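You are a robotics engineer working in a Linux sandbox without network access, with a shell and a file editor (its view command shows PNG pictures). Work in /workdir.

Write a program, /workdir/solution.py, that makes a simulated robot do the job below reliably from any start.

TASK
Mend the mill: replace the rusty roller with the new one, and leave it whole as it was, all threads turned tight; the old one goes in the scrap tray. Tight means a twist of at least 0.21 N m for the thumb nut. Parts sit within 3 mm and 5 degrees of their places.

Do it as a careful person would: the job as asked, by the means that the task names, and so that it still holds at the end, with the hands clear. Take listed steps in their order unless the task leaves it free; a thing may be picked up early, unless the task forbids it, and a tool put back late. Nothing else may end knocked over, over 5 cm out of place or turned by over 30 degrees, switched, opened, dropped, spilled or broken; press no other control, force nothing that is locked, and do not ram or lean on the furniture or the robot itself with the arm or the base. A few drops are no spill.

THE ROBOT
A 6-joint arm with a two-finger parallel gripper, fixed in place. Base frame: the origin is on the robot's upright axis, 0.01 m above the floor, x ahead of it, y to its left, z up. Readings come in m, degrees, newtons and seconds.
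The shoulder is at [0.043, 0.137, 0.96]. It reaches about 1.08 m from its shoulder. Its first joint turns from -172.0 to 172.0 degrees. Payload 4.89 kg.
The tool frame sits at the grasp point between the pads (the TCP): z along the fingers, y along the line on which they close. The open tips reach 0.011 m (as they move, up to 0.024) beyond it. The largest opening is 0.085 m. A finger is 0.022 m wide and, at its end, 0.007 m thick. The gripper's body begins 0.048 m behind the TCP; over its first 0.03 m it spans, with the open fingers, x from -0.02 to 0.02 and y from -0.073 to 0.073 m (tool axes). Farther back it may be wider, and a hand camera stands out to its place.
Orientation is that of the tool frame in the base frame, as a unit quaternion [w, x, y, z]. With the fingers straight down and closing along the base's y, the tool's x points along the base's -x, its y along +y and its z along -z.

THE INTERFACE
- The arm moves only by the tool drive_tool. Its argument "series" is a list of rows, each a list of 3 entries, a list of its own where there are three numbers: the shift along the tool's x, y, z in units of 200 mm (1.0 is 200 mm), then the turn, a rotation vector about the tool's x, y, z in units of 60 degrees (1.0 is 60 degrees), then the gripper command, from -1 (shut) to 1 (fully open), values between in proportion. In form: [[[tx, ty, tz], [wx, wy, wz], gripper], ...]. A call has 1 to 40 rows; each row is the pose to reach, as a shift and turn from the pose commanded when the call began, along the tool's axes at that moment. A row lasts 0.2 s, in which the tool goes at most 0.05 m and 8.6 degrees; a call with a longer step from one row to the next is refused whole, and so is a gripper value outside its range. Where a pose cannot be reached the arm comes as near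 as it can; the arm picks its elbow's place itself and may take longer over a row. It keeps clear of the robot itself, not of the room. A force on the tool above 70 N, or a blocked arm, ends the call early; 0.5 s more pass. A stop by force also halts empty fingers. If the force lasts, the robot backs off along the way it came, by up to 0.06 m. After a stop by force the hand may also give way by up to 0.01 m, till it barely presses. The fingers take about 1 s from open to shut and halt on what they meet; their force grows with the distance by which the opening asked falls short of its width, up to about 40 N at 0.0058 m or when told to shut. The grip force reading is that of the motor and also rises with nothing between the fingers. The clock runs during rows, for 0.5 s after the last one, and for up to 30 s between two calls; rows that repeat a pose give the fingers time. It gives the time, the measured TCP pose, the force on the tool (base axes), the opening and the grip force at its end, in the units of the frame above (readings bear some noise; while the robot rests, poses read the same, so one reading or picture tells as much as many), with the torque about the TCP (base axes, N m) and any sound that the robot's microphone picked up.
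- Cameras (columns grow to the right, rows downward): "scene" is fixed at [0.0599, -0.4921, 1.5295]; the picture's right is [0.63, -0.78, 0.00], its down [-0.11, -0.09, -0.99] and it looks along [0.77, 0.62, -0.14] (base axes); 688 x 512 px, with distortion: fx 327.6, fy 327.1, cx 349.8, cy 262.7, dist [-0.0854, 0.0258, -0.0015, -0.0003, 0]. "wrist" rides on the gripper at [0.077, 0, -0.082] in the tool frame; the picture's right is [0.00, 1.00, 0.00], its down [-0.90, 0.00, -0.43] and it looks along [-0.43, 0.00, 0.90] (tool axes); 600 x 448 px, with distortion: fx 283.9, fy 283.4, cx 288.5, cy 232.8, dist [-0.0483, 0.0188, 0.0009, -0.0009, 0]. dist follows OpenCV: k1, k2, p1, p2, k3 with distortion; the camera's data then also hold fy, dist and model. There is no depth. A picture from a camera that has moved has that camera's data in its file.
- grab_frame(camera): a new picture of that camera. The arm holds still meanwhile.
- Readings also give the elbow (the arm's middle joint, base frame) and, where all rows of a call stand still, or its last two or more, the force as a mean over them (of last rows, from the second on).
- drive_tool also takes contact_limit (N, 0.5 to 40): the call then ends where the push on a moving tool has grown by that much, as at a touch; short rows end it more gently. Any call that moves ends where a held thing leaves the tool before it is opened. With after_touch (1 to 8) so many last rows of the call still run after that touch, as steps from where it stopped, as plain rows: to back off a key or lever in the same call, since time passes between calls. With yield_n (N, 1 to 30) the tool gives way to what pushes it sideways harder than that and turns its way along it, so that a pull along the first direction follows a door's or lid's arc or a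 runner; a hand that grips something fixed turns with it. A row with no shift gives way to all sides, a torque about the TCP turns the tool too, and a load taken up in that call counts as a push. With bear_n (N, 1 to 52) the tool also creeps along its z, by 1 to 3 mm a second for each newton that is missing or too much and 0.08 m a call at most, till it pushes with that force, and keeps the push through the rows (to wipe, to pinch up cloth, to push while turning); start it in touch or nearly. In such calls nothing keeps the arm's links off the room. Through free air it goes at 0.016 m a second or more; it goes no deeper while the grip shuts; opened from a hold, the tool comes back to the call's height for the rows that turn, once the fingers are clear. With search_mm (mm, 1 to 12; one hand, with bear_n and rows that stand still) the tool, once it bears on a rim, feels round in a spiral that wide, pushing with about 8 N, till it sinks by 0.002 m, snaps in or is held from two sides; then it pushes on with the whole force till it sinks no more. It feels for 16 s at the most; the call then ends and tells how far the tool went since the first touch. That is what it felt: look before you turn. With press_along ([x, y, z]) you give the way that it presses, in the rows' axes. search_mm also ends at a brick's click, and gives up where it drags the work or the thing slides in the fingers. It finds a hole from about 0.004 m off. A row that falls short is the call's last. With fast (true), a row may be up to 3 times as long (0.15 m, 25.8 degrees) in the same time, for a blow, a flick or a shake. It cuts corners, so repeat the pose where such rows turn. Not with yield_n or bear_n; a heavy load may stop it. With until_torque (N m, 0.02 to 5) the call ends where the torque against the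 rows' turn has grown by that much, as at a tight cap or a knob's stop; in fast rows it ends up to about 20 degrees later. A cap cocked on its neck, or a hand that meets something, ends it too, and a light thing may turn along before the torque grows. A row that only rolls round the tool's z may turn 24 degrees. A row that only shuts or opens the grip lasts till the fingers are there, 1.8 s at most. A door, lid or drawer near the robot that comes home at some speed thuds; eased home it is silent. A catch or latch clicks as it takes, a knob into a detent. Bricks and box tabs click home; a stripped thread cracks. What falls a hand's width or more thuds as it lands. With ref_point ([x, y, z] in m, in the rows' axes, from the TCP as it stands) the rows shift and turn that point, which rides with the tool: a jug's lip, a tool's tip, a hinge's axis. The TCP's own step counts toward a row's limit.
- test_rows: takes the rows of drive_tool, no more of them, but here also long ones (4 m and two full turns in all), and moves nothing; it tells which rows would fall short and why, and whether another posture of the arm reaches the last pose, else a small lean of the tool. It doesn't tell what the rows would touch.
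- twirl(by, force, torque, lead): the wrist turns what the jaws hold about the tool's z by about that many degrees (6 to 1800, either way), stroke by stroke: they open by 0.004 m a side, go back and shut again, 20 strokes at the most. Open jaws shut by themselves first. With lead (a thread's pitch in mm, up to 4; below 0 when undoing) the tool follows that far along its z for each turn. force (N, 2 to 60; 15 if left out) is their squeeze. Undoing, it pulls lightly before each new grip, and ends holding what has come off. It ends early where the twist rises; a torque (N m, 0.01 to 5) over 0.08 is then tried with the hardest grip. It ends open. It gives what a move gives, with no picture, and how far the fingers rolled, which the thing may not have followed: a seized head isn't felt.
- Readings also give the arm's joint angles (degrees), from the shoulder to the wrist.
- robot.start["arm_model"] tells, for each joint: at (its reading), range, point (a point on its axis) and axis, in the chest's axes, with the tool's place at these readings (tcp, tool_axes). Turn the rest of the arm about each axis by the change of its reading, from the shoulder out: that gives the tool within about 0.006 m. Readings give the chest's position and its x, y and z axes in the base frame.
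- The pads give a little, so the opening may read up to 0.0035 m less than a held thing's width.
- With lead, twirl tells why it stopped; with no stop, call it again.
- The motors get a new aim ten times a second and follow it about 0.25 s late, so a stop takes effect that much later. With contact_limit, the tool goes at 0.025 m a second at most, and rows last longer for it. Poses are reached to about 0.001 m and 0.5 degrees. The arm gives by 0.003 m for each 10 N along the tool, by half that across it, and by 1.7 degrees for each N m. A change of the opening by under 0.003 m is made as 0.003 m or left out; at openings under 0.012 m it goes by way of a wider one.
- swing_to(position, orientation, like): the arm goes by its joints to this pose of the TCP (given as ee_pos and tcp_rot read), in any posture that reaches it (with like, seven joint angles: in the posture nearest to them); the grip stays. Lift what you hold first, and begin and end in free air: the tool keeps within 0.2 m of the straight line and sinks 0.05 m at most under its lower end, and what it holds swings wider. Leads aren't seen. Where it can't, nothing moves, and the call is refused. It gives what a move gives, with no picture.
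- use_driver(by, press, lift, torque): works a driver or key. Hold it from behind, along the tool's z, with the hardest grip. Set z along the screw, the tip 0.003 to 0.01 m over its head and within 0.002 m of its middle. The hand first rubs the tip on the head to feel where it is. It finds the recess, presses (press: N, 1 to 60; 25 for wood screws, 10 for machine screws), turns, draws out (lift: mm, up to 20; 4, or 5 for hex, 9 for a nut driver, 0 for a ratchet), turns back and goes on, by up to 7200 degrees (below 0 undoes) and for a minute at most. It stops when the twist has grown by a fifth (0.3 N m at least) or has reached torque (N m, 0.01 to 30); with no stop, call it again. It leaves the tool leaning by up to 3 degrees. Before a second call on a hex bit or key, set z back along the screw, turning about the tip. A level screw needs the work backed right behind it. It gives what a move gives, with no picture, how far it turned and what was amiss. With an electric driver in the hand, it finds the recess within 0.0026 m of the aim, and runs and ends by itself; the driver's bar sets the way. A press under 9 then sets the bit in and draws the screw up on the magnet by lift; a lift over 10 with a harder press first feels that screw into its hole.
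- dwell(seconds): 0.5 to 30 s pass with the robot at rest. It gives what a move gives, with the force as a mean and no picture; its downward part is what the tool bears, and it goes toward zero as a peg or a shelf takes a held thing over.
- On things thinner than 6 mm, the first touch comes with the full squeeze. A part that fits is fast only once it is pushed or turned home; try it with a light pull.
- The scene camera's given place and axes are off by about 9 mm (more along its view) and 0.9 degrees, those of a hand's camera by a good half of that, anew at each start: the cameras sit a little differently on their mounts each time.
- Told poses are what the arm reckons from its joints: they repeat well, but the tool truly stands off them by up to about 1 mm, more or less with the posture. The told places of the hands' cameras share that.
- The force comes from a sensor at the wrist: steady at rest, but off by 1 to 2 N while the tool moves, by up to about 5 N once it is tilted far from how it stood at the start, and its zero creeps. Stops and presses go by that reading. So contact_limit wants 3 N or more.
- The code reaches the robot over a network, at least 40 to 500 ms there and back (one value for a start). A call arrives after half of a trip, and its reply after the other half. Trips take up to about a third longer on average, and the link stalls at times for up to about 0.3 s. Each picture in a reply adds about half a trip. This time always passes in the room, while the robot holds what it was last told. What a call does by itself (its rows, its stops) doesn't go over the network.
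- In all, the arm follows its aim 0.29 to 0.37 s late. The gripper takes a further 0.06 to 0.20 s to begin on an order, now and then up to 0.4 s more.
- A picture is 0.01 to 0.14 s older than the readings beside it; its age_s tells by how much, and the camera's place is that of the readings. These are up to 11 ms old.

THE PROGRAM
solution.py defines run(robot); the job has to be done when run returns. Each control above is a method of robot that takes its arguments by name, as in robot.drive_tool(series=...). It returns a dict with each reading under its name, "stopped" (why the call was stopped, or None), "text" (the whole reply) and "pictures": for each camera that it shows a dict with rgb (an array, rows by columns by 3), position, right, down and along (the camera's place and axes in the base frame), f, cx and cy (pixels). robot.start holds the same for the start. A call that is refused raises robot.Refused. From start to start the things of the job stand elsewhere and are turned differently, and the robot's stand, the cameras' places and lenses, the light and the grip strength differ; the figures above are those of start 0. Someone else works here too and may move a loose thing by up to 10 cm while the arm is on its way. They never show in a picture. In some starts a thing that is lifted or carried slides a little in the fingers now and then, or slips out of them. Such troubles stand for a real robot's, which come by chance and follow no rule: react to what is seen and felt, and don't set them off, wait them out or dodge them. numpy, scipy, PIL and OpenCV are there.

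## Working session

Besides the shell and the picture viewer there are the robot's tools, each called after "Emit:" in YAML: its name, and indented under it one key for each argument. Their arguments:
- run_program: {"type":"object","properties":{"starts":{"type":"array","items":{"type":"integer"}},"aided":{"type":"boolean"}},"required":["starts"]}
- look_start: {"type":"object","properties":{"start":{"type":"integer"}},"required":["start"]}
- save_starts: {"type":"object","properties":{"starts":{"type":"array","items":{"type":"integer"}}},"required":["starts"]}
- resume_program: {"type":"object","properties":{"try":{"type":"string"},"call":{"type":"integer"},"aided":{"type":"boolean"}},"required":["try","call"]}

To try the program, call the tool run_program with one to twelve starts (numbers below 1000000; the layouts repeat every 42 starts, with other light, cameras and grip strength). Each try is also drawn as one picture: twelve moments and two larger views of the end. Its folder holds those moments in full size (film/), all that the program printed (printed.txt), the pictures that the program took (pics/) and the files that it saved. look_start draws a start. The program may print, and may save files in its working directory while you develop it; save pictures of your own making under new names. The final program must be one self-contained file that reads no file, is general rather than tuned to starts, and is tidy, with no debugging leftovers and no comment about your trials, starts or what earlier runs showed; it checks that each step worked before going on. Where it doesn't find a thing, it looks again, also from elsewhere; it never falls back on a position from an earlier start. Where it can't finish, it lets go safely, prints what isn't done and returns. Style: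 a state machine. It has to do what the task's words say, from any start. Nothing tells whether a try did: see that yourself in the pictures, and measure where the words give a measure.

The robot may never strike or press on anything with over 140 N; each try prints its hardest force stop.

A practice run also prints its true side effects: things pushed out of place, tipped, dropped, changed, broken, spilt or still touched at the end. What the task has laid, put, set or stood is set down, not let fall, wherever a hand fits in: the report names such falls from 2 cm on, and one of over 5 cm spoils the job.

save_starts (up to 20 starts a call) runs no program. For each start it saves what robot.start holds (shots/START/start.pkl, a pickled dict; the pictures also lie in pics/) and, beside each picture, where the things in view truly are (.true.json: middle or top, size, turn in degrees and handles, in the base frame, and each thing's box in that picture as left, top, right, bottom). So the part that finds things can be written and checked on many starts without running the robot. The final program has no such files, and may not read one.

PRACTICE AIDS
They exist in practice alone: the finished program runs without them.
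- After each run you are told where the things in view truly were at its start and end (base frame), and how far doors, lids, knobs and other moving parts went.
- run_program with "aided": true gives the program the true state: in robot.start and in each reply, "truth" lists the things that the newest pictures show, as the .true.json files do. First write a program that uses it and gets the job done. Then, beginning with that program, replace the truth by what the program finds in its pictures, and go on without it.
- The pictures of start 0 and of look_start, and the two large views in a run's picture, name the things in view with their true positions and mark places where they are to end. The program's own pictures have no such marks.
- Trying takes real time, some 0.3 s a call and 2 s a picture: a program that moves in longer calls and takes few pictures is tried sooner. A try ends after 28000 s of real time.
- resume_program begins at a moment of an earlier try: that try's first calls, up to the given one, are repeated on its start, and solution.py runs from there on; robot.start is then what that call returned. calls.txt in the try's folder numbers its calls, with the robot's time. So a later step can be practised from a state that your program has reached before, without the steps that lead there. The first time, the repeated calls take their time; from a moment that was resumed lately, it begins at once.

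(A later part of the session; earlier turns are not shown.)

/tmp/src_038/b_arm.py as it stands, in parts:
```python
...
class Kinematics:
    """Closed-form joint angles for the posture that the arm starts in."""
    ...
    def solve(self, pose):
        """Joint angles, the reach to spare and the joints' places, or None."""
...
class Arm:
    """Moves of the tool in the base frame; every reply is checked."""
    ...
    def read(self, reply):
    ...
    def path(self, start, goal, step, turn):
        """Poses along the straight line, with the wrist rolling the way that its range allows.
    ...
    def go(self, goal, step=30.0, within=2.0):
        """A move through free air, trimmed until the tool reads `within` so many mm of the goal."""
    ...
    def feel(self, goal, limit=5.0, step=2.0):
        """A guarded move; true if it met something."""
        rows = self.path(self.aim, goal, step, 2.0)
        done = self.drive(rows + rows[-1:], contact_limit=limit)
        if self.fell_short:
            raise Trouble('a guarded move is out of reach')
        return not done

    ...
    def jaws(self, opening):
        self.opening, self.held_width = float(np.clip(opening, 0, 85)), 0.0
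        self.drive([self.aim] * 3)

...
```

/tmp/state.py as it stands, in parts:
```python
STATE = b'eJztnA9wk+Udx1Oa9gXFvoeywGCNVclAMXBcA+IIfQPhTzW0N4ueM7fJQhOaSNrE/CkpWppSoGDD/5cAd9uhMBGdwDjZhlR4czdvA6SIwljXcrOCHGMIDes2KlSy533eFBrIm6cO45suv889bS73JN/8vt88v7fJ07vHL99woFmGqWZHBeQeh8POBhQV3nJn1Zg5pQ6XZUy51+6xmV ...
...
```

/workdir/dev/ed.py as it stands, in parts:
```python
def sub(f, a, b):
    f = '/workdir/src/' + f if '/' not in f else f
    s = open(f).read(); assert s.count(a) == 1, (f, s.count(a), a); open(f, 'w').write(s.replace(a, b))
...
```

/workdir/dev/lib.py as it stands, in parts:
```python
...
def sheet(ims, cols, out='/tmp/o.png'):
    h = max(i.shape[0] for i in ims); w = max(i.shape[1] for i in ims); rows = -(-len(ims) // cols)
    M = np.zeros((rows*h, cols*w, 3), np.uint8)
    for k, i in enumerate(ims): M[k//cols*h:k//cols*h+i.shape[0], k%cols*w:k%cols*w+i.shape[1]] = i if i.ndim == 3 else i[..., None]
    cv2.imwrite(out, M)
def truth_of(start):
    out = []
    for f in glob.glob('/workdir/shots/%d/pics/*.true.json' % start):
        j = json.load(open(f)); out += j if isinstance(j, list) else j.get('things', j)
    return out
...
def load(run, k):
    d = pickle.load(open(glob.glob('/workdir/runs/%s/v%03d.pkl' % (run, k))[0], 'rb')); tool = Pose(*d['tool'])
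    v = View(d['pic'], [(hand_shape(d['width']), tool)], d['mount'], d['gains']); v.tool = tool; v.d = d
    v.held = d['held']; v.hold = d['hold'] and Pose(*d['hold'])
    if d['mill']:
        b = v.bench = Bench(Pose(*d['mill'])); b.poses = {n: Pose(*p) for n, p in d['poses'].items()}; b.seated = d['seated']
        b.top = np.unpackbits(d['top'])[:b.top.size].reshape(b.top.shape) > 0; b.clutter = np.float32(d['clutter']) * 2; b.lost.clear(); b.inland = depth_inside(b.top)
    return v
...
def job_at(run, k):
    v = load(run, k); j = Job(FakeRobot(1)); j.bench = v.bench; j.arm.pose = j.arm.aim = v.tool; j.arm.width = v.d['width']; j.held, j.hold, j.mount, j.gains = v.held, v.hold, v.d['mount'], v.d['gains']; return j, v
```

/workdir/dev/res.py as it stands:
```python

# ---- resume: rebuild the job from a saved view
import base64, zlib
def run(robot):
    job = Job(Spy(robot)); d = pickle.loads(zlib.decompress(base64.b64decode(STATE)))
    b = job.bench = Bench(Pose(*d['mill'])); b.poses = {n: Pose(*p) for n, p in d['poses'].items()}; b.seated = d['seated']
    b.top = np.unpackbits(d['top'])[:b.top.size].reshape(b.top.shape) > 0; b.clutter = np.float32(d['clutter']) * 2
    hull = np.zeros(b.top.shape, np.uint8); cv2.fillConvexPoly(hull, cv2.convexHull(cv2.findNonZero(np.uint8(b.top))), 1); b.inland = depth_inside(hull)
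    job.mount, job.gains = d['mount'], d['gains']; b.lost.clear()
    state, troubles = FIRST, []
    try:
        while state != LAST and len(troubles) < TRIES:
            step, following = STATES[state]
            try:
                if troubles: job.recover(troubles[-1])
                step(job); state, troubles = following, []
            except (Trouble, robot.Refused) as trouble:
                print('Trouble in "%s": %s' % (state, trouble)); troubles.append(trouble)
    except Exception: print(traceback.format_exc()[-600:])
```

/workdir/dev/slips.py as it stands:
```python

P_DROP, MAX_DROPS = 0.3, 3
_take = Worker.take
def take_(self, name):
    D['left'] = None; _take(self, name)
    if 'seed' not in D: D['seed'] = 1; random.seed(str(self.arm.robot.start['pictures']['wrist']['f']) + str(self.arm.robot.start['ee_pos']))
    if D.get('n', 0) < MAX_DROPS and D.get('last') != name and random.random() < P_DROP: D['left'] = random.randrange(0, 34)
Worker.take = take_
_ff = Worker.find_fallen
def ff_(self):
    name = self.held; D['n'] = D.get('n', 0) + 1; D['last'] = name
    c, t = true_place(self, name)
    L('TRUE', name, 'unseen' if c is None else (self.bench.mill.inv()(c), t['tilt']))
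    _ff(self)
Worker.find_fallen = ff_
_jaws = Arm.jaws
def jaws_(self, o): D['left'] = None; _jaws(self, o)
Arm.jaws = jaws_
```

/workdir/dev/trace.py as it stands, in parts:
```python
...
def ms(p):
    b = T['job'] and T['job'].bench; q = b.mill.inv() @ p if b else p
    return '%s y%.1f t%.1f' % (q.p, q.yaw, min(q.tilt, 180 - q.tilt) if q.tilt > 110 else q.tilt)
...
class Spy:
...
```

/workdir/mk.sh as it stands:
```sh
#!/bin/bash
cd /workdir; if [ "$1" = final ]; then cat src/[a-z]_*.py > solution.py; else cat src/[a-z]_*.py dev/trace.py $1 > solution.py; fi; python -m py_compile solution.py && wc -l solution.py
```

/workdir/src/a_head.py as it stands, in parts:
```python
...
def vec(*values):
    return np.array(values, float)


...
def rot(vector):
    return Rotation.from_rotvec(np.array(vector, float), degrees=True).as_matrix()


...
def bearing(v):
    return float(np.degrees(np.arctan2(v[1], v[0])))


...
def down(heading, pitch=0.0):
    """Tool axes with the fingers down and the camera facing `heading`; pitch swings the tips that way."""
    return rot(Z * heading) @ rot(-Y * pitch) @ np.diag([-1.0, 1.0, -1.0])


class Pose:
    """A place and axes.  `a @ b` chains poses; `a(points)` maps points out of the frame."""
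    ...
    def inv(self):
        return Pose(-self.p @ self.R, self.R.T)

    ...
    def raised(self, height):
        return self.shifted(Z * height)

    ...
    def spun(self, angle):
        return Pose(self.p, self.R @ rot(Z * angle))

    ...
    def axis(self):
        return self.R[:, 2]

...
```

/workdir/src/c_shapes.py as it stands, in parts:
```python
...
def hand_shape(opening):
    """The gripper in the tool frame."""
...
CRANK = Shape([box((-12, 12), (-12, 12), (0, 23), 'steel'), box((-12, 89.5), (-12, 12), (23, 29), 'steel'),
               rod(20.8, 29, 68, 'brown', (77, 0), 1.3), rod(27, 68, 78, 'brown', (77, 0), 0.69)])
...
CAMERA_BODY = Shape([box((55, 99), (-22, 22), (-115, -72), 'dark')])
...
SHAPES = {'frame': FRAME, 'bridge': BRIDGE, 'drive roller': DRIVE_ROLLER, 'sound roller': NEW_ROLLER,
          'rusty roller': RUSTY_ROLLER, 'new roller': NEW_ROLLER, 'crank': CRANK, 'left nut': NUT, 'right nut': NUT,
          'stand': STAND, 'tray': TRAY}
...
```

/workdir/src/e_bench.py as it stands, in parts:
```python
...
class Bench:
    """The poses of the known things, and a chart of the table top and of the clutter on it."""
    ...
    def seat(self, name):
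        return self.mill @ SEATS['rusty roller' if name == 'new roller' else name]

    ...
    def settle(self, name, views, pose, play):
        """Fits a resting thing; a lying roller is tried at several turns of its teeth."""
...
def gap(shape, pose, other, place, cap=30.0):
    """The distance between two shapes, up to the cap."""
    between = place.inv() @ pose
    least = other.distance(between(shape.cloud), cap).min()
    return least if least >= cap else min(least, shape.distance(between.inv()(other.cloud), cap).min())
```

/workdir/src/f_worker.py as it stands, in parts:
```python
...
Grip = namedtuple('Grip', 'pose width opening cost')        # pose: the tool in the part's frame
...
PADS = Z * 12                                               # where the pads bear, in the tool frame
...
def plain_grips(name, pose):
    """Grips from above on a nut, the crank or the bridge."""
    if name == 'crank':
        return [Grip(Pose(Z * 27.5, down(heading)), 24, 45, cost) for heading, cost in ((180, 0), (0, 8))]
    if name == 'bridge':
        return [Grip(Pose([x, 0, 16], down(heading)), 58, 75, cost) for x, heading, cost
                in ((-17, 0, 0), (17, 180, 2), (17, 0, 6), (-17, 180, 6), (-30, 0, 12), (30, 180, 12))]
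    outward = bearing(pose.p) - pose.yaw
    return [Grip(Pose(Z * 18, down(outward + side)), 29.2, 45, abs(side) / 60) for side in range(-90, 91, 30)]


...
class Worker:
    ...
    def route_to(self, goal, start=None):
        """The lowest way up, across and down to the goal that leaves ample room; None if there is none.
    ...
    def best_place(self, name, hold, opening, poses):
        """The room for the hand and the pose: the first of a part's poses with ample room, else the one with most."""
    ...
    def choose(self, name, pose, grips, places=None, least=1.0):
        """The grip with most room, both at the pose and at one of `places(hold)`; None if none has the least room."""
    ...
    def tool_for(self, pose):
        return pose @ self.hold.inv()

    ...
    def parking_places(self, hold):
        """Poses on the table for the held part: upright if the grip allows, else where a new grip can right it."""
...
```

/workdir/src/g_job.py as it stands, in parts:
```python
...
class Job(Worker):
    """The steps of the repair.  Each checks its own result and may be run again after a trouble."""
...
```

```bash
cd /workdir && W=140 ./lg '040_start232' | awk '/== put on the crank/{f=1} f' | head -40
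```

```text
580 p86 == put on the crank
580 p86 choose crank [-212.5 16.6 -131.2] y-75.0 t15.8 . -> grip(h180 l-0 o45) 
587 p88 merit crank 2 [-212.1 16.6 -131.5] y-75.4 t15.9 1.25
587 p88 choose crank [-212.1 16.6 -131.5] y-75.4 t15.9 . None -> grip(h180 l-0 o45) 
591 p89 all_as_known . [-119.7 858.2 768.6] -> True 
593 p90 merit crank 1 [-212.5 17. -131.9] y-75.4 t15.9 1.20
593 p90 unmoved crank . -> True 
602 p91 sight crank False shift [-0.8 0.3 -0.1] turn [0.1 0.1 -0.1] merit 0.86 w23.9
603 p91 route crank [-212 17 -112] [-212 17 -112] [-212 17 49] [-9 32 48] [-9 32 48] [-9 32 48]
605 p91 !! Trouble('there is no free place for the crank')
605 p91 > recover .
607 p92 sight crank True shift [-1. 0.1 0.6] turn [0. 0. -0.] merit 0.78 w23.9
607 p92 route crank [-10 24 67] [-10 24 67] [-10 24 67] [-212 17 68] [-212 17 -56] [-212 17 -56]
610 p93 all_as_known . [-106.3 819.9 768.3] -> True 
612 p94 sight crank True shift [0. 0. 0.] turn [0. 0. 0.] merit 1.02 w23.9
619 p94 touch [-209.2 8.8 -104.3] y-75.4 t15.8 short 8.3 F [-0.6 0.3 -1.2]
622 p94 == put on the crank
622 p94 choose crank [-211.4 17.3 -131.8] y-75.2 t16.0 . -> grip(h180 l-0 o45) 
629 p96 merit crank 2 [-211.7 16.6 -131.4] y-74.8 t15.9 1.23
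629 p96 choose crank [-211.7 16.6 -131.4] y-74.8 t15.9 . None -> grip(h180 l-0 o45) 
633 p97 all_as_known . [-119.5 858.2 768.6] -> True 
635 p98 merit crank 1 [-211.2 17.2 -132.] y-75.3 t15.9 1.23
635 p98 unmoved crank . -> True 
641 p99 sight crank False shift [-0.9 0. 0.4] turn [0. 0.1 -0.1] merit 1.08 w23.9
642 p99 route crank [-212 17 -111] [-212 17 -111] [-212 17 49] [-9 32 48] [-9 32 48] [-9 32 48]
644 p99 route crank [-9 32 48] [-9 32 48] [-9 32 56] [0 17 56] [0 17 56] [0 17 56]
647 p100 sight crank True shift [0. 0. 0.] turn [0. 0. 0.] merit 0.74 w23.9
652 p100 > insert [0. 17. 16.9] y-75.0 t0.0 22
658 p100 touch [0.2 16.8 44.1] y-74.8 t0.1 short 6.1 F [0.2 -0.5 -0.7]
658 p100 insert -> -2.10 
668 p102 merit crank 2 [0.2 17.3 17.5] y-75.3 t3.4 1.11
668 p102 sits crank -> True 
668 p102 == check the tray
675 p104 merit tray 2 [391.3 -9.5 -135.3] y9.1 t0.0 1.06
680 p106 merit rusty roller 2 [380.9 58.6 -112.3] y-171.0 t84.6 1.26
680 p106 scrapped -> True 
680 p106 == withdraw
682 p106 end cpu 57 mem 264
```

```bash
cd /workdir && cat > /tmp/a.py <<'E'
exec(open('dev/lib.py').read())
rows=[]
for d in sorted(glob.glob('shots/*/start.pkl')):
    s=int(d.split('/')[1]); st=pickle.load(open(d,'rb')); kin=Kinematics(st)
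    t=[t for t in truth_of(s) if t['name']=='bridge plate']
    if not t: continue
    t=t[0]; c=np.array(t.get('centre') or t.get('middle'))*1000; mill=Pose(c).spun(t['yaw'])
    mill=max((mill,mill.spun(180)),key=lambda q:q.R[:,1]@q.p)
    b=Bench(mill); out=[]
    for n,h in (('crank',0),('crank',31),('crank',45),('left nut',45),('right nut',45)):
        tool=b.seat(n)@plain_grips(n,b.seat(n))[0].pose
        out.append(kin.solve(tool.raised(h))['spare'])
    tool=Pose(b.seat('crank').p).spun(b.seat('crank').yaw)@plain_grips('crank',None)[0].pose
    out.append(kin.solve(tool.raised(45))['spare'])
    rows.append((min(out),s,s%42,np.round(out),c.round()))
rows.sort(key=lambda r:r[0])
for r in rows[:12]: print(*r[1:])
j,v=job_at('040_start232',91); print(v.bench.mill.p, j.arm.kin.origin)
E
python3 /tmp/a.py
```

```text
64 22 [29. 20. 16. 30. 10.  4.] [ 90. 867. 876.]
106 22 [31. 22. 18. 33. 12.  6.] [ 90. 867. 869.]
22 22 [31. 23. 19. 34. 13.  7.] [ 90. 867. 866.]
36 36 [36. 27. 23. 25. 28. 11.] [149. 857. 873.]
13 13 [46. 38. 34. 50. 25. 21.] [138. 848. 869.]
19 19 [53. 45. 41. 58. 32. 29.] [117. 842. 869.]
11 11 [68. 60. 56. 58. 60. 43.] [642. 591. 869.]
21 21 [77. 68. 64. 72. 62. 51.] [654. 566. 869.]
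8 8 [86. 77. 72. 91. 62. 61.] [ 856. -151.  872.]
35 35 [89. 80. 76. 77. 81. 63.] [545. 649. 865.]
42 0 [89. 80. 76. 75. 83. 63.] [626. 578. 868.]
0 0 [89. 81. 77. 76. 84. 64.] [626. 578. 865.]
[ 90.31 867.11 873.62] [ 60.    0.1 960.2]
```

```bash
cd /workdir && cat > /tmp/e.py <<'E'
exec(open('dev/ed.py').read())
sub('f_worker.py', """        return [Grip(Pose(Z * 27.5, down(heading)), 24, 45, cost) for heading, cost in ((180, 0), (0, 8))]
""", """        return [Grip(Pose(Z * 27.5, rot(Y * 3) @ down(heading)), 24, 45, cost) for heading, cost in ((180, 0), (0, 8))]
""")
sub('f_worker.py', '''"""Grips from above on a nut, the crank or the bridge."""''', '''"""Grips from above on a nut, the bridge or the crank; at the crank a slight lean adds to the reach."""''')
E
python3 /tmp/e.py; python3 /tmp/a.py | head -3; python3 - <<'E'
exec(open('/workdir/dev/lib.py').read())
g=plain_grips('crank',None)[0]
print(gap(CAMERA_BODY,g.pose,CRANK,Pose()), gap(hand_shape(45),g.pose,CRANK,Pose()), g.pose(PADS), g.pose(hand_shape(24).corners)[:,2].min())
E
grep -n "angle_between(grip.pose.axis" src/*.py
```

```text
64 22 [41. 33. 29. 30. 10. 17.] [ 90. 867. 876.]
106 22 [43. 35. 31. 33. 12. 19.] [ 90. 867. 869.]
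22 22 [44. 36. 32. 34. 13. 20.] [ 90. 867. 866.]
16.603866577148438 10.5 [-0.63  0.   15.52] 3.286680946392579
src/f_worker.py:502:            if angle_between(grip.pose.axis, -Z) < 1:
```

```bash
cd /workdir && sed -i 's/if angle_between(grip.pose.axis, -Z) < 1:/if angle_between(grip.pose.axis, -Z) < 5:/' src/f_worker.py && ./mk.sh "dev/inject.py dev/slips.py"
```

```text
2210 solution.py
```

Emit:
run_program:
  starts: [316,330,307,305,302,329,297,321]
  aided: true

```text
start 316: the program ran to its end; ended at 2398 s after 862 calls; force stops 0; side effects: none; picture: runs/041_start316/film.png
truly, at the start (base frame, m): drive roller middle [0.089, 0.884, 0.829], turned 20.0 degrees; roller middle [0.058, 0.847, 0.818], turned 5.0 degrees; roller middle [0.227, 0.847, 0.782], turned 46.0 degrees; bridge plate middle [0.09, 0.867, 0.871], turned 5.0 degrees; bronze bush middle [0.058, 0.847, 0.876], turned 5.0 degrees; mill crank middle [0.103, 0.846, 0.924], turned -70.0 degrees; thumb nut middle [0.003, 0.86, 0.884], turned 5.0 degrees; thumb nut middle [0.178, 0.875, 0.884], turned 5.0 degrees; rusty roller middle [0.126, 0.853, 0.818], turned 5.0 degrees; scrap tray top [0.481, 0.892, 0.74], turned 14.0 degrees
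truly, at the end (base frame, m): drive roller middle [0.089, 0.884, 0.829], turned 20.0 degrees; roller middle [0.058, 0.848, 0.818], turned 5.0 degrees; roller middle [0.126, 0.854, 0.818], turned -25.0 degrees; bridge plate middle [0.091, 0.867, 0.871], turned 5.0 degrees; bronze bush middle [0.089, 0.884, 0.876], turned 4.0 degrees; bronze bush middle [0.058, 0.848, 0.876], turned 5.0 degrees; bronze bush middle [0.126, 0.854, 0.876], turned 5.0 degrees; mill crank middle [0.102, 0.846, 0.924], turned -70.0 degrees; thumb nut middle [0.003, 0.86, 0.884], turned -29.0 degrees; thumb nut middle [0.178, 0.875, 0.884], turned -101.0 degrees; rusty roller middle [0.466, 0.892, 0.764], turned -165.0 degrees; scrap tray top [0.481, 0.892, 0.74], turned 14.0 degrees
Trouble in "undo the left nut": dropped
Trouble in "undo the right nut": dropped
Trouble in "undo the right nut": the right nut does not come off
Trouble in "undo the right nut": the right nut does not come off
Trouble in "undo the right nut": the right nut does not come off
Trouble in "put on the bridge": dropped

start 330: the program ran to its end; ended at 2106 s after 820 calls; force stops 1, the hardest at 126 N; side effects: none; picture: runs/041_start330/film.png
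truly, at the start (base frame, m): drive roller middle [0.151, 0.874, 0.828], turned 8.0 degrees; roller middle [0.113, 0.844, 0.817], turned -7.0 degrees; roller middle [0.388, 0.863, 0.802], turned -173.0 degrees; bridge plate middle [0.149, 0.857, 0.87], turned -7.0 degrees; bronze bush middle [0.113, 0.844, 0.875], turned -7.0 degrees; bronze bush middle [0.18, 0.836, 0.875], turned -7.0 degrees; mill crank middle [0.156, 0.833, 0.923], turned -82.0 degrees; thumb nut middle [0.061, 0.867, 0.883], turned -7.0 degrees; thumb nut middle [0.236, 0.846, 0.883], turned -7.0 degrees; rusty roller middle [0.18, 0.836, 0.817], turned -7.0 degrees; scrap tray top [0.524, 0.749, 0.739], turned 0.0 degrees
truly, at the end (base frame, m): drive roller middle [0.151, 0.874, 0.828], turned 8.0 degrees; roller middle [0.113, 0.844, 0.817], turned -7.0 degrees; roller middle [0.18, 0.836, 0.817], turned -67.0 degrees; bridge plate middle [0.148, 0.857, 0.87], turned -7.0 degrees; bronze bush middle [0.151, 0.873, 0.875], turned -6.0 degrees; bronze bush middle [0.113, 0.844, 0.875], turned -7.0 degrees; bronze bush middle [0.18, 0.836, 0.875], turned -7.0 degrees; mill crank middle [0.157, 0.833, 0.923], turned -82.0 degrees; thumb nut middle [0.061, 0.867, 0.883], turned 55.0 degrees; thumb nut middle [0.236, 0.846, 0.883], turned -112.0 degrees; rusty roller middle [0.515, 0.753, 0.763], turned -177.0 degrees; scrap tray top [0.524, 0.749, 0.739], turned 0.0 degrees
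Trouble in "undo the left nut": dropped
Trouble in "undo the right nut": dropped
Trouble in "take off the bridge": dropped
Trouble in "gather the parts": a move was stopped in row 5: the force on the tool passed its limit at 126 N (the readings are from after the stop); the commanded pose is now the measured one
Trouble in "gather the parts": it slipped out of the fingers

start 307: the program ran to its end; ended at 2825 s after 1194 calls; force stops 0; side effects: mill nut on the floor; picture: runs/041_start307/film.png
truly, at the start (base frame, m): drive roller middle [0.137, 0.865, 0.834], turned 18.0 degrees; roller middle [0.105, 0.829, 0.824], turned 3.0 degrees; roller middle [0.15, 0.703, 0.809], turned -65.0 degrees; bridge plate middle [0.138, 0.848, 0.876], turned 3.0 degrees; bronze bush middle [0.137, 0.865, 0.881], turned 3.0 degrees; bronze bush middle [0.105, 0.829, 0.881], turned 3.0 degrees; bronze bush middle [0.173, 0.833, 0.881], turned 3.0 degrees; mill crank middle [0.15, 0.826, 0.93], turned -72.0 degrees; thumb nut middle [0.05, 0.843, 0.889], turned 3.0 degrees; thumb nut middle [0.226, 0.853, 0.889], turned 3.0 degrees; rusty roller middle [0.173, 0.833, 0.824], turned 3.0 degrees; scrap tray top [0.446, 0.907, 0.745], turned 26.0 degrees
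truly, at the end (base frame, m): drive roller middle [0.137, 0.865, 0.834], turned 18.0 degrees; roller middle [0.105, 0.829, 0.824], turned 3.0 degrees; roller middle [0.174, 0.834, 0.824], turned 32.0 degrees; bridge plate middle [0.138, 0.848, 0.876], turned 3.0 degrees; bronze bush middle [0.137, 0.865, 0.881], turned 3.0 degrees; bronze bush middle [0.105, 0.829, 0.881], turned 3.0 degrees; bronze bush middle [0.173, 0.833, 0.881], turned 3.0 degrees; mill crank middle [-0.061, 0.826, 0.771], turned -72.0 degrees; thumb nut middle [0.05, 0.843, 0.889], turned 153.0 degrees; thumb nut middle [-0.714, 0.057, 0.008], turned -110.0 degrees; rusty roller middle [0.447, 0.912, 0.769], turned 44.0 degrees; scrap tray top [0.446, 0.907, 0.745], turned 26.0 degrees
Trouble in "undo the right nut": dropped
Trouble in "draw the rusty roller": dropped
Trouble in "tighten the left nut": dropped
Trouble in "tighten the right nut": the right nut is not to be seen
Trouble in "tighten the right nut": the right nut is not to be seen
Trouble in "tighten the right nut": the right nut is not to be seen
Trouble in "tighten the right nut": the right nut is not to be seen
Trouble in "tighten the right nut": the right nut is not to be seen
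Trouble in "tighten the right nut": the right nut is not to be seen
Trouble in "tighten the right nut": the right nut is not to be seen
Trouble in "tighten the right nut": the right nut is not to be seen
Not done: tighten the right nut; seat the bushes; put on the crank; check the tray; withdraw

start 305: the program ran to its end; ended at 2062 s after 788 calls; force stops 0; side effects: none; picture: runs/041_start305/film.png
truly, at the start (base frame, m): drive roller middle [0.654, 0.603, 0.827], turned -30.0 degrees; roller middle [0.606, 0.603, 0.817], turned -45.0 degrees; roller middle [0.832, 0.524, 0.802], turned 123.0 degrees; bridge plate middle [0.642, 0.591, 0.869], turned -45.0 degrees; bronze bush middle [0.654, 0.603, 0.874], turned -45.0 degrees; bronze bush middle [0.606, 0.603, 0.874], turned -45.0 degrees; bronze bush middle [0.654, 0.555, 0.874], turned -45.0 degrees; mill crank middle [0.634, 0.567, 0.922], turned -120.0 degrees; thumb nut middle [0.58, 0.653, 0.882], turned -45.0 degrees; thumb nut middle [0.704, 0.528, 0.882], turned -45.0 degrees; rusty roller middle [0.654, 0.555, 0.817], turned -45.0 degrees; scrap tray top [0.882, 0.313, 0.738], turned -44.0 degrees
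truly, at the end (base frame, m): drive roller middle [0.654, 0.602, 0.827], turned -29.0 degrees; roller middle [0.606, 0.603, 0.817], turned -45.0 degrees; roller middle [0.654, 0.554, 0.817], turned -165.0 degrees; bridge plate middle [0.642, 0.59, 0.869], turned -45.0 degrees; bronze bush middle [0.655, 0.602, 0.874], turned -44.0 degrees; bronze bush middle [0.607, 0.603, 0.874], turned -45.0 degrees; bronze bush middle [0.655, 0.554, 0.874], turned -45.0 degrees; mill crank middle [0.635, 0.567, 0.922], turned -119.0 degrees; thumb nut middle [0.58, 0.653, 0.882], turned 170.0 degrees; thumb nut middle [0.704, 0.528, 0.882], turned 166.0 degrees; rusty roller middle [0.882, 0.315, 0.762], turned 138.0 degrees; scrap tray top [0.882, 0.313, 0.738], turned -44.0 degrees
Trouble in "undo the right nut": dropped
Trouble in "undo the right nut": the right nut is not to be seen
Trouble in "draw the rusty roller": dropped
Trouble in "put on the bridge": dropped

start 302: the program ran to its end; ended at 2396 s after 828 calls; force stops 0; side effects: none; picture: runs/041_start302/film.png
truly, at the start (base frame, m): drive roller middle [0.873, -0.152, 0.826], turned -76.0 degrees; roller middle [0.84, -0.117, 0.816], turned -91.0 degrees; roller middle [0.968, -0.289, 0.801], turned -157.0 degrees; bridge plate middle [0.856, -0.151, 0.868], turned -91.0 degrees; bronze bush middle [0.84, -0.117, 0.873], turned -91.0 degrees; bronze bush middle [0.838, -0.185, 0.873], turned -91.0 degrees; mill crank middle [0.833, -0.161, 0.922], turned -166.0 degrees; thumb nut middle [0.858, -0.063, 0.881], turned -91.0 degrees; thumb nut middle [0.854, -0.239, 0.881], turned -91.0 degrees; rusty roller middle [0.838, -0.185, 0.816], turned -91.0 degrees; scrap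 tray top [0.886, -0.529, 0.737], turned -81.0 degrees
truly, at the end (base frame, m): drive roller middle [0.873, -0.152, 0.826], turned -76.0 degrees; roller middle [0.84, -0.117, 0.816], turned -91.0 degrees; roller middle [0.839, -0.185, 0.816], turned 29.0 degrees; bridge plate middle [0.856, -0.151, 0.868], turned -91.0 degrees; bronze bush middle [0.84, -0.117, 0.873], turned -91.0 degrees; bronze bush middle [0.839, -0.184, 0.873], turned -91.0 degrees; mill crank middle [0.833, -0.161, 0.922], turned -166.0 degrees; thumb nut middle [0.858, -0.063, 0.881], turned -155.0 degrees; thumb nut middle [0.854, -0.239, 0.881], turned -108.0 degrees; rusty roller middle [0.889, -0.522, 0.761], turned -86.0 degrees; scrap tray top [0.886, -0.529, 0.737], turned -81.0 degrees
Trouble in "fit the new roller": dropped
Trouble in "put on the bridge": dropped

start 329: the program ran to its end; ended at 2504 s after 1053 calls; force stops 0; side effects: none; picture: runs/041_start329/film.png
truly, at the start (base frame, m): drive roller middle [0.555, 0.663, 0.825], turned -23.0 degrees; roller middle [0.507, 0.657, 0.814], turned -38.0 degrees; roller middle [0.376, 0.598, 0.799], turned 138.0 degrees; bridge plate middle [0.545, 0.649, 0.866], turned -38.0 degrees; bronze bush middle [0.555, 0.663, 0.871], turned -38.0 degrees; bronze bush middle [0.507, 0.657, 0.871], turned -38.0 degrees; bronze bush middle [0.561, 0.615, 0.871], turned -38.0 degrees; mill crank middle [0.539, 0.625, 0.92], turned -113.0 degrees; thumb nut middle [0.475, 0.704, 0.879], turned -38.0 degrees; thumb nut middle [0.614, 0.595, 0.879], turned -38.0 degrees; rusty roller middle [0.561, 0.615, 0.814], turned -38.0 degrees; scrap tray top [0.79, 0.408, 0.735], turned 141.0 degrees
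truly, at the end (base frame, m): drive roller middle [0.555, 0.662, 0.825], turned -23.0 degrees; roller middle [0.507, 0.657, 0.814], turned -38.0 degrees; roller middle [0.561, 0.615, 0.814], turned -127.0 degrees; bridge plate middle [0.545, 0.649, 0.866], turned -38.0 degrees; bronze bush middle [0.507, 0.657, 0.871], turned -38.0 degrees; bronze bush middle [0.561, 0.615, 0.871], turned -38.0 degrees; mill crank middle [0.539, 0.624, 0.92], turned -113.0 degrees; thumb nut middle [0.475, 0.704, 0.879], turned 19.0 degrees; thumb nut middle [0.614, 0.595, 0.879], turned 35.0 degrees; rusty roller middle [0.791, 0.408, 0.76], turned 146.0 degrees; scrap tray top [0.79, 0.408, 0.735], turned 141.0 degrees
Trouble in "undo the left nut": dropped
Trouble in "fit the new roller": dropped
Trouble in "tighten the left nut": dropped
Trouble in "tighten the left nut": the hand has no room at the left nut

start 297: the program ran to its end; ended at 2017 s after 798 calls; force stops 0; side effects: none; picture: runs/041_start297/film.png
truly, at the start (base frame, m): drive roller middle [0.188, 0.732, 0.835], turned 9.0 degrees; roller middle [0.15, 0.702, 0.824], turned -6.0 degrees; roller middle [0.344, 0.631, 0.809], turned 159.0 degrees; bridge plate middle [0.186, 0.715, 0.877], turned -6.0 degrees; mill crank middle [0.194, 0.692, 0.93], turned -81.0 degrees; thumb nut middle [0.098, 0.725, 0.89], turned -6.0 degrees; thumb nut middle [0.273, 0.706, 0.89], turned -6.0 degrees; rusty roller middle [0.218, 0.695, 0.824], turned -6.0 degrees; scrap tray top [0.533, 0.662, 0.746], turned 20.0 degrees
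truly, at the end (base frame, m): drive roller middle [0.188, 0.732, 0.835], turned 9.0 degrees; roller middle [0.15, 0.702, 0.824], turned -6.0 degrees; roller middle [0.218, 0.695, 0.824], turned -94.0 degrees; bridge plate middle [0.186, 0.716, 0.877], turned -7.0 degrees; bronze bush middle [0.15, 0.703, 0.882], turned -7.0 degrees; bronze bush middle [0.217, 0.695, 0.882], turned -7.0 degrees; mill crank middle [0.194, 0.692, 0.93], turned -81.0 degrees; thumb nut middle [0.098, 0.725, 0.89], turned 120.0 degrees; thumb nut middle [0.273, 0.706, 0.89], turned 143.0 degrees; rusty roller middle [0.511, 0.657, 0.771], turned -167.0 degrees; scrap tray top [0.533, 0.661, 0.746], turned 20.0 degrees
Trouble in "undo the right nut": dropped
Trouble in "take off the bridge": dropped
Trouble in "scrap the rusty roller": dropped

start 321: the program ran to its end; ended at 2091 s after 677 calls; force stops 0; side effects: none; picture: runs/041_start321/film.png
truly, at the start (base frame, m): drive roller middle [0.076, 0.77, 0.832], turned 19.0 degrees; roller middle [0.045, 0.734, 0.821], turned 4.0 degrees; roller middle [0.037, 0.849, 0.806], turned -20.0 degrees; bridge plate middle [0.077, 0.753, 0.873], turned 4.0 degrees; bronze bush middle [0.076, 0.77, 0.878], turned 4.0 degrees; bronze bush middle [0.045, 0.734, 0.878], turned 4.0 degrees; bronze bush middle [0.112, 0.739, 0.878], turned 4.0 degrees; mill crank middle [0.089, 0.732, 0.927], turned -71.0 degrees; thumb nut middle [-0.01, 0.747, 0.886], turned 4.0 degrees; thumb nut middle [0.165, 0.759, 0.886], turned 4.0 degrees; rusty roller middle [0.112, 0.739, 0.821], turned 4.0 degrees; scrap tray top [0.431, 0.743, 0.742], turned -5.0 degrees
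truly, at the end (base frame, m): drive roller middle [0.076, 0.77, 0.832], turned 19.0 degrees; roller middle [0.045, 0.734, 0.821], turned 4.0 degrees; roller middle [0.113, 0.739, 0.821], turned 94.0 degrees; bridge plate middle [0.078, 0.753, 0.873], turned 4.0 degrees; bronze bush middle [0.077, 0.77, 0.878], turned 4.0 degrees; bronze bush middle [0.045, 0.734, 0.878], turned 4.0 degrees; bronze bush middle [0.113, 0.739, 0.878], turned 4.0 degrees; mill crank middle [0.09, 0.732, 0.927], turned -71.0 degrees; thumb nut middle [-0.01, 0.747, 0.886], turned -155.0 degrees; thumb nut middle [0.165, 0.759, 0.886], turned 169.0 degrees; rusty roller middle [0.436, 0.747, 0.766], turned -5.0 degrees; scrap tray top [0.431, 0.743, 0.742], turned -5.0 degrees
Trouble in "draw the rusty roller": dropped
Trouble in "put on the bridge": dropped
Trouble in "tighten the right nut": dropped
```

```bash
cd /workdir && W=135 ./lg '041_start330' 'DROP|TRUE'; W=135 ./lg '041_start330' | awk '/== gather/{f=1} f' | head -42; W=130 ./lg '041_start307' | awk '/== undo the right/{f=1} f' | head -12
```

```text
# 041_start330
90 p16 DROP left nut [-96.3 -87.9 41.3] y-32.2 t0.7
93 p16 TRUE left nut (array([-206.7, -112.7, -127.3]), 180)
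233 p43 DROP right nut [152. -97.8 41.3] y150.1 t0.0
236 p43 TRUE right nut (array([170.7, 8.4, -127.3]), 0)
267 p48 DROP bridge [14.4 -54.5 51.1] y0.0 t0.1
270 p48 TRUE bridge (array([13.5, -161.2, -128.3]), 0)
436 p82 TRUE right nut (array([-123.4, -153.2, -127.3]), 0)
382 p70 == gather the parts
382 p70 choose bridge [13.9 -161.4 -129.3] y2.0 t0.0 . -> grip(h-0 l-0 o75) 
382 p70 choose bridge [13.9 -161.4 -129.3] y2.0 t0.0 . -> grip(h-0 l-0 o75) 
382 p70 choose crank [-212.2 -4.3 -131.7] y-75.0 t15.8 . -> grip(h180 l3 o45) 
382 p70 choose crank [-212.2 -4.3 -131.7] y-75.0 t15.8 . -> grip(h180 l3 o45) 
382 p70 choose left nut [-98.2 -131.8 -128.3] y7.7 t0.0 . -> grip(h116 l-0 o45) 
382 p70 choose left nut [-98.2 -131.8 -128.3] y7.7 t0.0 . -> grip(h116 l-0 o45) 
382 p70 choose right nut [170.5 9.1 -128.3] y8.0 t0.0 . -> None 
382 p70 choose right nut [170.5 9.1 -128.3] y8.0 t0.0 . -> grip(h150 l-20 o45) 
382 p70 choose right nut [170.5 9.1 -128.3] y8.0 t0.0 . -> None 
382 p70 choose right nut [170.5 9.1 -128.3] y8.0 t0.0 . -> grip(h150 l-20 o45) 
388 p72 merit right nut 2 [170.7 8.6 -128.3] y7.0 t0.0 1.03
388 p72 choose right nut [170.7 8.6 -128.3] y7.0 t0.0 . None -> grip(h150 l-20 o45) 
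392 p73 all_as_known . [318.6 845.4 763.9] -> True 
395 p74 merit right nut 1 [170.5 9.1 -128.3] y9.9 t0.0 1.07
395 p74 unmoved right nut . -> True 
405 p75 sight right nut False shift [-0.3 -0.3 -0.3] turn [-0. -0.2 0.] merit 0.47 w29.5
406 p75 route right nut [171 8 -103] [171 8 -103] [171 8 -63] [160 -90 -63] [160 -90 -75] [160 -90 -75]
408 p75 ** ['stopped in row 5: the force on the tool passed its limit at 126 N (the readings are from a']
408 p75 !! Bumped('a move was stopped in row 5: the force on the tool passed its limit at 126 N (the readings are from after the stop);
408 p75 > recover .
410 p75 route right nut [170 -9 47] [170 -9 47] [170 -9 47] [318 -183 47] [318 -183 44] [318 -183 44]
414 p76 route right nut [318 -183 44] [318 -183 44] [318 -183 44] [508 -131 44] [508 -131 44] [508 -131 44]
416 p77 merit tray 2 [383.8 -61.2 -135.3] y6.5 t0.0 1.05
416 p77 route right nut [508 -131 44] [508 -131 44] [508 -131 44] [121 -119 44] [121 -119 40] [121 -119 40]
419 p78 route right nut [121 -119 40] [121 -119 40] [121 -119 40] [359 6 40] [359 6 39] [359 6 39]
422 p79 merit stand 2 [224.8 -30.1 -135.3] y89.8 t0.0 1.03
422 p79 route right nut [359 6 39] [359 6 39] [359 6 39] [165 -42 39] [165 -42 26] [165 -42 26]
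425 p80 route right nut [165 -42 26] [165 -42 26] [165 -42 26] [161 -83 26] [233 -106 26] [255 -71 26] [255 -71 24] [255 -71 24]
430 p81 merit new roller 2 [237.1 34.8 -135.3] y14.0 t0.0 1.05
430 p81 route right nut [255 -71 24] [255 -71 24] [255 -71 24] [-173 -171 24] [-173 -171 23] [-173 -171 23]
433 p82 route right nut [-173 -171 23] [-173 -171 23] [-173 -171 24] [-321 -47 24] [-321 -47 24] [-321 -47 24]
435 p82 ** ['heard: thud', 'stopped in row 13: the held thing left the tool; the commanded pose is now the measured on']
435 p82 ! recover Slipped('it slipped out of the fingers')
435 p82 > recover .
436 p82 TRUE right nut (array([-123.4, -153.2, -127.3]), 0)
443 p84 find right nut [2] -> ([-278.6 -76.7 -128.3] y7.0 t0.0 1.03) 
449 p86 find right nut [4] [1] -> ([-278.6 -77.1 -128.3] y7.9 t0.0 1.06) 
449 p86 == gather the parts
449 p86 choose bridge [13.9 -161.4 -129.3] y2.0 t0.0 . -> grip(h-0 l-0 o75) 
449 p86 choose bridge [13.9 -161.4 -129.3] y2.0 t0.0 . -> grip(h-0 l-0 o75) 
449 p86 choose crank [-212.2 -4.3 -131.7] y-75.0 t15.8 . -> grip(h180 l3 o45) 
91 p18 == undo the right nut
91 p18 choose right nut [88. 0. 13.] y-0.0 t0.0 . -> grip(h72 l-0 o45) 
91 p18 choose right nut [88. 0. 13.] y-0.0 t0.0 . -> grip(h72 l-0 o45) 
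91 p18 choose right nut [88. 0. 13.] y-0.0 t0.0 . -> grip(h72 l-0 o45) 
91 p18 choose right nut [88. 0. 13.] y-0.0 t0.0 . None -> grip(h72 l-0 o45) 
104 p18 twirl (-1,) 3 @[88.8 0.3 46.1] y41.9 t0.3 F[-0.5 -0.5 0.] w30.1 stopped: it has come off its thread and is still held
106 p19 sight right nut False shift [0.3 -0.3 1.] turn [0. 0.2 -0.] merit 0.39 w30.1
107 p19 route right nut [89 0 44] [89 0 44] [89 0 44] [140 -110 44] [140 -110 23] [140 -110 23]
107 p19 DROP right nut [100.1 -24.3 44.1] y140.2 t0.3
108 p19 ** ['heard: thud, thud']
109 p19 ** ['heard: thud']
109 p19 !! Slipped('dropped')
```

```bash
cd /workdir && sed -n '/^_see/,$p' dev/trace.py | cut -c1-220; sed -n 406,410p runs/041_start330/calls.txt; cat > /tmp/a.py <<'E'
exec(open('dev/lib.py').read())
j,v=job_at('041_start330',75); b=j.bench; m=b.mill.inv()
nut=v.tool@j.hold; j.taken_from=nut
b.poses['right nut']=nut; j.grip=j.choose('right nut',b.settle('right nut',[v],nut,0) if 0 else Pose(nut.p).spun(nut.yaw),slanted_grips); del b.poses['right nut']
j.grip=j.grip._replace(pose=j.hold.inv())
j.arm.pose=j.arm.aim=v.tool.raised(25)
room,pose=j.best_place(j.held,j.hold,45,j.parking_places(j.hold)); print((m@pose).p)
goal=j.tool_for(pose.raised(53)); r=j.route_to(goal); print([ (m@(t@j.hold)).p.round() for t in r])
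for t in j.arm.path(r[2],r[3],15,8):
    mt=m@t; s=j.arm.kin.solve(t)
    print(mt.p.round(), mt.axis.round(2), mt.R[:,0].round(2), 'roll %.0f'%s['roll'], 'room %.0f'%j.room(t,29.5), {n[:5]:(round(float(gap(hand_shape(29.5),t,SHAPES[n],p,60))),round(float(gap(CAMERA_BODY,t,SHAPES[n],p,60)))) for n,p in b.poses.items() if n in('frame','drive roller','new roller','stand')})
E
python3 /tmp/a.py
```

```text
_see = Worker.see
def see_(self):
    v = _see(self); T['pics'] += 1; pk = lambda p: p and (p.p, p.R); b = self.bench
    pickle.dump(dict(pic=v.picture, tool=pk(self.arm.pose), width=self.arm.width, held=self.held, hold=pk(self.hold), mount=self.mount, gains=self.gains,
                     mill=b and pk(b.mill), poses=b and {n: pk(p) for n, p in b.poses.items()}, seated=b and b.seated, top=b and np.packbits(b.top), clutter=b and np.uint8(b.clutter / 2)), open('v%03d.pkl' % T['pics'], '
    return v
Worker.see = see_
_init = Job.__init__
def init_(self, robot): T['job'] = self; self.bench = None; _init(self, robot)
Job.__init__ = init_
class Spy:
    def __init__(s, r): s.r = r; s.start = r.start; s.Refused = r.Refused
    def __getattr__(s, n):
        def f(**k):
            rep = getattr(s.r, n)(**k); T['calls'] += 1; T['clock'] = rep.get('clock', T['clock'])
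            odd = [l[:90] for l in rep['text'].split('\n') if l.startswith(('sound', 'heard', 'out of', 'the tool went')) or (l.startswith('stopped') and n == 'drive_tool' and 'contact_limit' not in k)]
            if odd: L('**', odd)
            return rep
        return f
_run = run
def run(robot):
    try: _run(Spy(robot))
    except Exception: L(traceback.format_exc()); print('EXC', traceback.format_exc()[-200:])
    import resource; L('end cpu %.0f mem %.0f' % (time.process_time(), resource.getrusage(0).ru_maxrss / 1000))
_route = Worker.travel
def route_(self, goal):
    if self.held:
        r = self.route_to(goal)
        if r and norm((r[0].p - r[-1].p)[:2]) > 5: L('route', self.held, ' '.join(str(self.bench.mill.inv()((p @ self.hold).p).round().astype(int)) for p in r))
    _route(self, goal)
Worker.travel = route_
406 1124.4 s drive_tool
407 1129.3 s drive_tool
408 1130.8 s drive_tool
409 1132.6 s drive_tool
410 1137.3 s drive_tool
[ 160.   -90.  -128.3]
[array([ 171.,    9., -103.]), array([ 171.,    9., -103.]), array([171.,   9., -63.]), array([160., -90., -63.]), array([160., -90., -75.]), array([160., -90., -75.])]
[169.   5. -41.] [ 0.32 -0.11 -0.94] [ 0.88 -0.34  0.34] roll -82 room 13 {'frame': (12, 60), 'drive': (60, 60), 'stand': (49, 60), 'new r': (14, 45)}
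[168.  -5. -41.] [ 0.33 -0.09 -0.94] [ 0.9  -0.27  0.34] roll -87 room 10 {'frame': (10, 60), 'drive': (60, 60), 'stand': (49, 60), 'new r': (20, 45)}
[167. -19. -41.] [ 0.34 -0.05 -0.94] [ 0.93 -0.17  0.34] roll -94 room 10 {'frame': (9, 60), 'drive': (60, 60), 'stand': (49, 60), 'new r': (23, 47)}
[165. -34. -41.] [ 0.34 -0.01 -0.94] [ 0.94 -0.06  0.34] roll -101 room 14 {'frame': (14, 60), 'drive': (59, 60), 'stand': (49, 60), 'new r': (31, 51)}
[164. -48. -41.] [ 0.34  0.02 -0.94] [0.94 0.04 0.34] roll -108 room 22 {'frame': (21, 60), 'drive': (60, 60), 'stand': (49, 60), 'new r': (36, 56)}
[162. -62. -41.] [ 0.33  0.06 -0.94] [0.93 0.15 0.34] roll -115 room 22 {'frame': (22, 60), 'drive': (60, 60), 'stand': (49, 60), 'new r': (45, 60)}
[161. -76. -41.] [ 0.33  0.1  -0.94] [0.91 0.25 0.34] roll -122 room 30 {'frame': (36, 60), 'drive': (60, 60), 'stand': (49, 60), 'new r': (60, 60)}
[160. -86. -41.] [ 0.32  0.12 -0.94] [0.88 0.32 0.34] roll -127 room 30 {'frame': (39, 60), 'drive': (60, 60), 'stand': (49, 60), 'new r': (60, 60)}
[159. -90. -41.] [ 0.31  0.14 -0.94] [0.87 0.35 0.34] roll -130 room 30 {'frame': (37, 60), 'drive': (60, 60), 'stand': (49, 60), 'new r': (60, 60)}
```

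```bash
cd /workdir && head -3 runs/041_start330/calls.txt; ./rs 041_start330 75 a b; cat > /tmp/x.py <<'E'

def run(robot):
    job = Job(Spy(robot)); d = pickle.loads(zlib.decompress(base64.b64decode(STATE)))
    b = job.bench = Bench(Pose(*d['mill'])); a = job.arm; a.opening = 0
    print(robot.start['text'][:100].replace('\n', '|'), ms(a.pose))
    start = a.aim
    goal = Pose(b.mill([159, -90, -41]), rot(Z * 43) @ start.R)
    robot.grab_frame(camera='scene')
    hit = a.feel(goal, limit=6, step=2)
    t = np.array(robot.dwell(seconds=1)['torque']) * 1000
    print(hit, ms(a.pose), 'F tool', a.force @ a.pose.R, 'T tool', t @ a.pose.R, 'stud', a.pose.inv()(b.mill([88, 0, 21])), 'pillar', a.pose.inv()(b.mill([88, 0, -6])))
    robot.grab_frame(camera='scene'); robot.grab_frame(camera='wrist')
E
./mk.sh "/tmp/state.py dev/res.py /tmp/x.py"
```

```text
1 1.5 s drive_tool
2 3.6 s drive_tool
3 6.7 s drive_tool
held right nut calls [405, 406, 408, 410]
2185 solution.py
2197 solution.py
```

Emit:
resume_program:
  try: "041_start330"
  call: 407

```text
start 330: the program ran to its end; ended at 1134 s after 5 calls; force stops 0; side effects: mill nut is still touched; picture: runs/042_start330/film.png
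truly, at the start (base frame, m): drive roller middle [0.151, 0.874, 0.828], turned 8.0 degrees; roller middle [0.113, 0.844, 0.817], turned -7.0 degrees; roller middle [0.388, 0.863, 0.802], turned -173.0 degrees; bridge plate middle [0.149, 0.857, 0.87], turned -7.0 degrees; bronze bush middle [0.113, 0.844, 0.875], turned -7.0 degrees; bronze bush middle [0.18, 0.836, 0.875], turned -7.0 degrees; mill crank middle [0.156, 0.833, 0.923], turned -82.0 degrees; thumb nut middle [0.061, 0.867, 0.883], turned -7.0 degrees; thumb nut middle [0.236, 0.846, 0.883], turned -7.0 degrees; rusty roller middle [0.18, 0.836, 0.817], turned -7.0 degrees; scrap tray top [0.524, 0.749, 0.739], turned 0.0 degrees
truly, at the end (base frame, m): drive roller middle [0.151, 0.874, 0.828], turned 8.0 degrees; roller middle [0.113, 0.844, 0.817], turned -7.0 degrees; roller middle [0.388, 0.863, 0.802], turned -173.0 degrees; bridge plate middle [0.143, 0.695, 0.741], turned -5.0 degrees; bronze bush middle [0.145, 0.712, 0.746], turned -5.0 degrees; bronze bush middle [0.108, 0.681, 0.748], turned -5.0 degrees; bronze bush middle [0.176, 0.675, 0.747], turned -5.0 degrees; mill crank middle [-0.056, 0.83, 0.765], turned -82.0 degrees; thumb nut middle [0.008, 0.719, 0.742], turned 36.0 degrees; thumb nut middle [0.316, 0.832, 0.806], turned -47.0 degrees; rusty roller middle [0.515, 0.753, 0.763], turned -177.0 degrees; scrap tray middle [0.524, 0.749, 0.75], turned 0.0 degrees
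clock: 1129.3|ee_pos: [0.3183, 0.8454, 0.8281]|tcp_rot: [0.041, 0.952, -0.253, 0.169]|contact_force: [169.9   8.8 -41.2] y-23.1 t20.0
True [168.3  -4.2 -41.2] y-17.2 t19.9 F tool [-6.2 -9.   2.1] T tool [-407.2   82.3  299.1] stud [-52.2  19.4 -85.1] pillar [-61.4  19.5 -59.7]
```

```bash
cd /workdir && ls runs/042_start330/pics runs/042_start330/film | tr '\n' ' '; python3 - <<'E'
import cv2,glob,numpy as np
for f in sorted(glob.glob('runs/042_start330/film/*'))[-3:]: print(f,cv2.imread(f).shape)
E
```

```text
runs/042_start330/film: 00_0s.png 01_25s.png 02_48s.png 03_72s.png 04_109s.png 05_136s.png 06_365s.png 07_471s.png 08_580s.png 09_836s.png 10_1030s.png 11_1134s.png  runs/042_start330/pics: 451_scene.json 451_scene.png 454_scene.json 454_scene.png 455_wrist.json 455_wrist.png runs/042_start330/film/09_836s.png (400, 640, 3)
runs/042_start330/film/10_1030s.png (400, 640, 3)
runs/042_start330/film/11_1134s.png (400, 640, 3)
```

```bash
cd /workdir && cat > /tmp/a.py <<'E'
exec(open('dev/lib.py').read())
j,v=job_at('041_start330',75); b=j.bench
c=json.load(open('runs/042_start330/pics/454_scene.json')); im=cv2.imread('runs/042_start330/pics/454_scene.png')
R=np.array([c['right'],c['down'],c['along']]); q=R@(b.mill([150,0,20])/1000-np.array(c['position'])); u=q[:2]/q[2]*c['f']+[c['cx'],c['cy']]
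a=cv2.resize(cv2.getRectSubPix(im,(100,100),(float(u[0]),float(u[1]))),None,fx=6,fy=6,interpolation=cv2.INTER_CUBIC)
f=cv2.imread('runs/042_start330/film/11_1134s.png'); f=cv2.resize(f,None,fx=1.5,fy=1.5,interpolation=cv2.INTER_CUBIC)
sheet([a,f],2)
E
python3 /tmp/a.py
```

```text
(no output)
```

View /tmp/o.png

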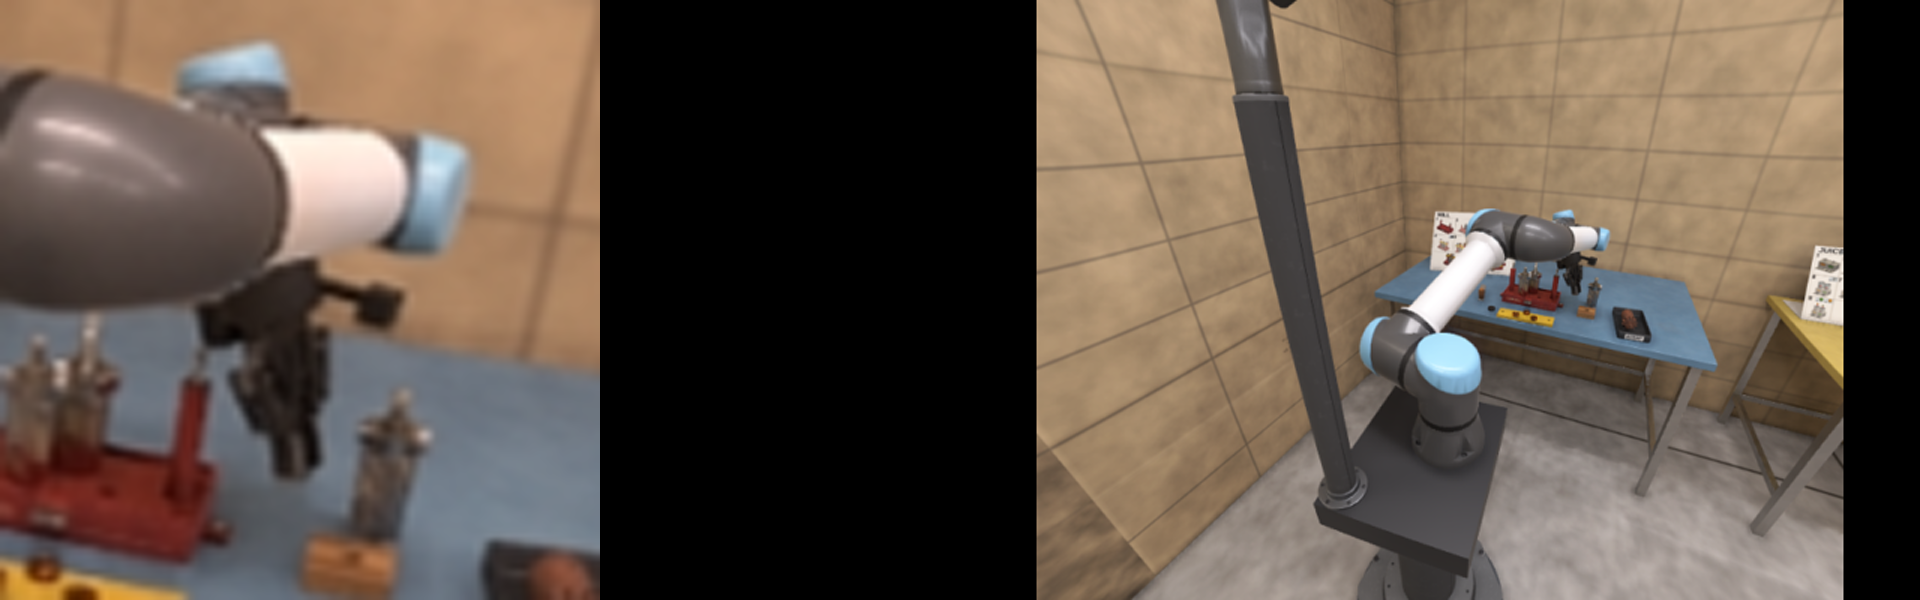

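```bash
cd /workdir && cat > /tmp/x.py <<'E'

def run(robot):
    a = Arm(robot); c = robot.start['pictures']['scene']; eye = np.array(c['position']) * 1000; along = np.array(c['along'])
    spot = eye + along * 400 - Z * 110; out = []
    a.go(Pose(vec(520, -100, 1300), a.aim.R)); a.jaws(30)
    for h in (90, 180, 0):
        a.go(Pose(spot, down(bearing(along) - h))); robot.dwell(seconds=0.5)
        out.append((robot.grab_frame(camera='scene')['pictures']['scene'], a.pose.p, a.pose.R))
    pickle.dump(out, open('h.pkl', 'wb'))
E
./mk.sh /tmp/x.py
```

```text
2172 solution.py
```

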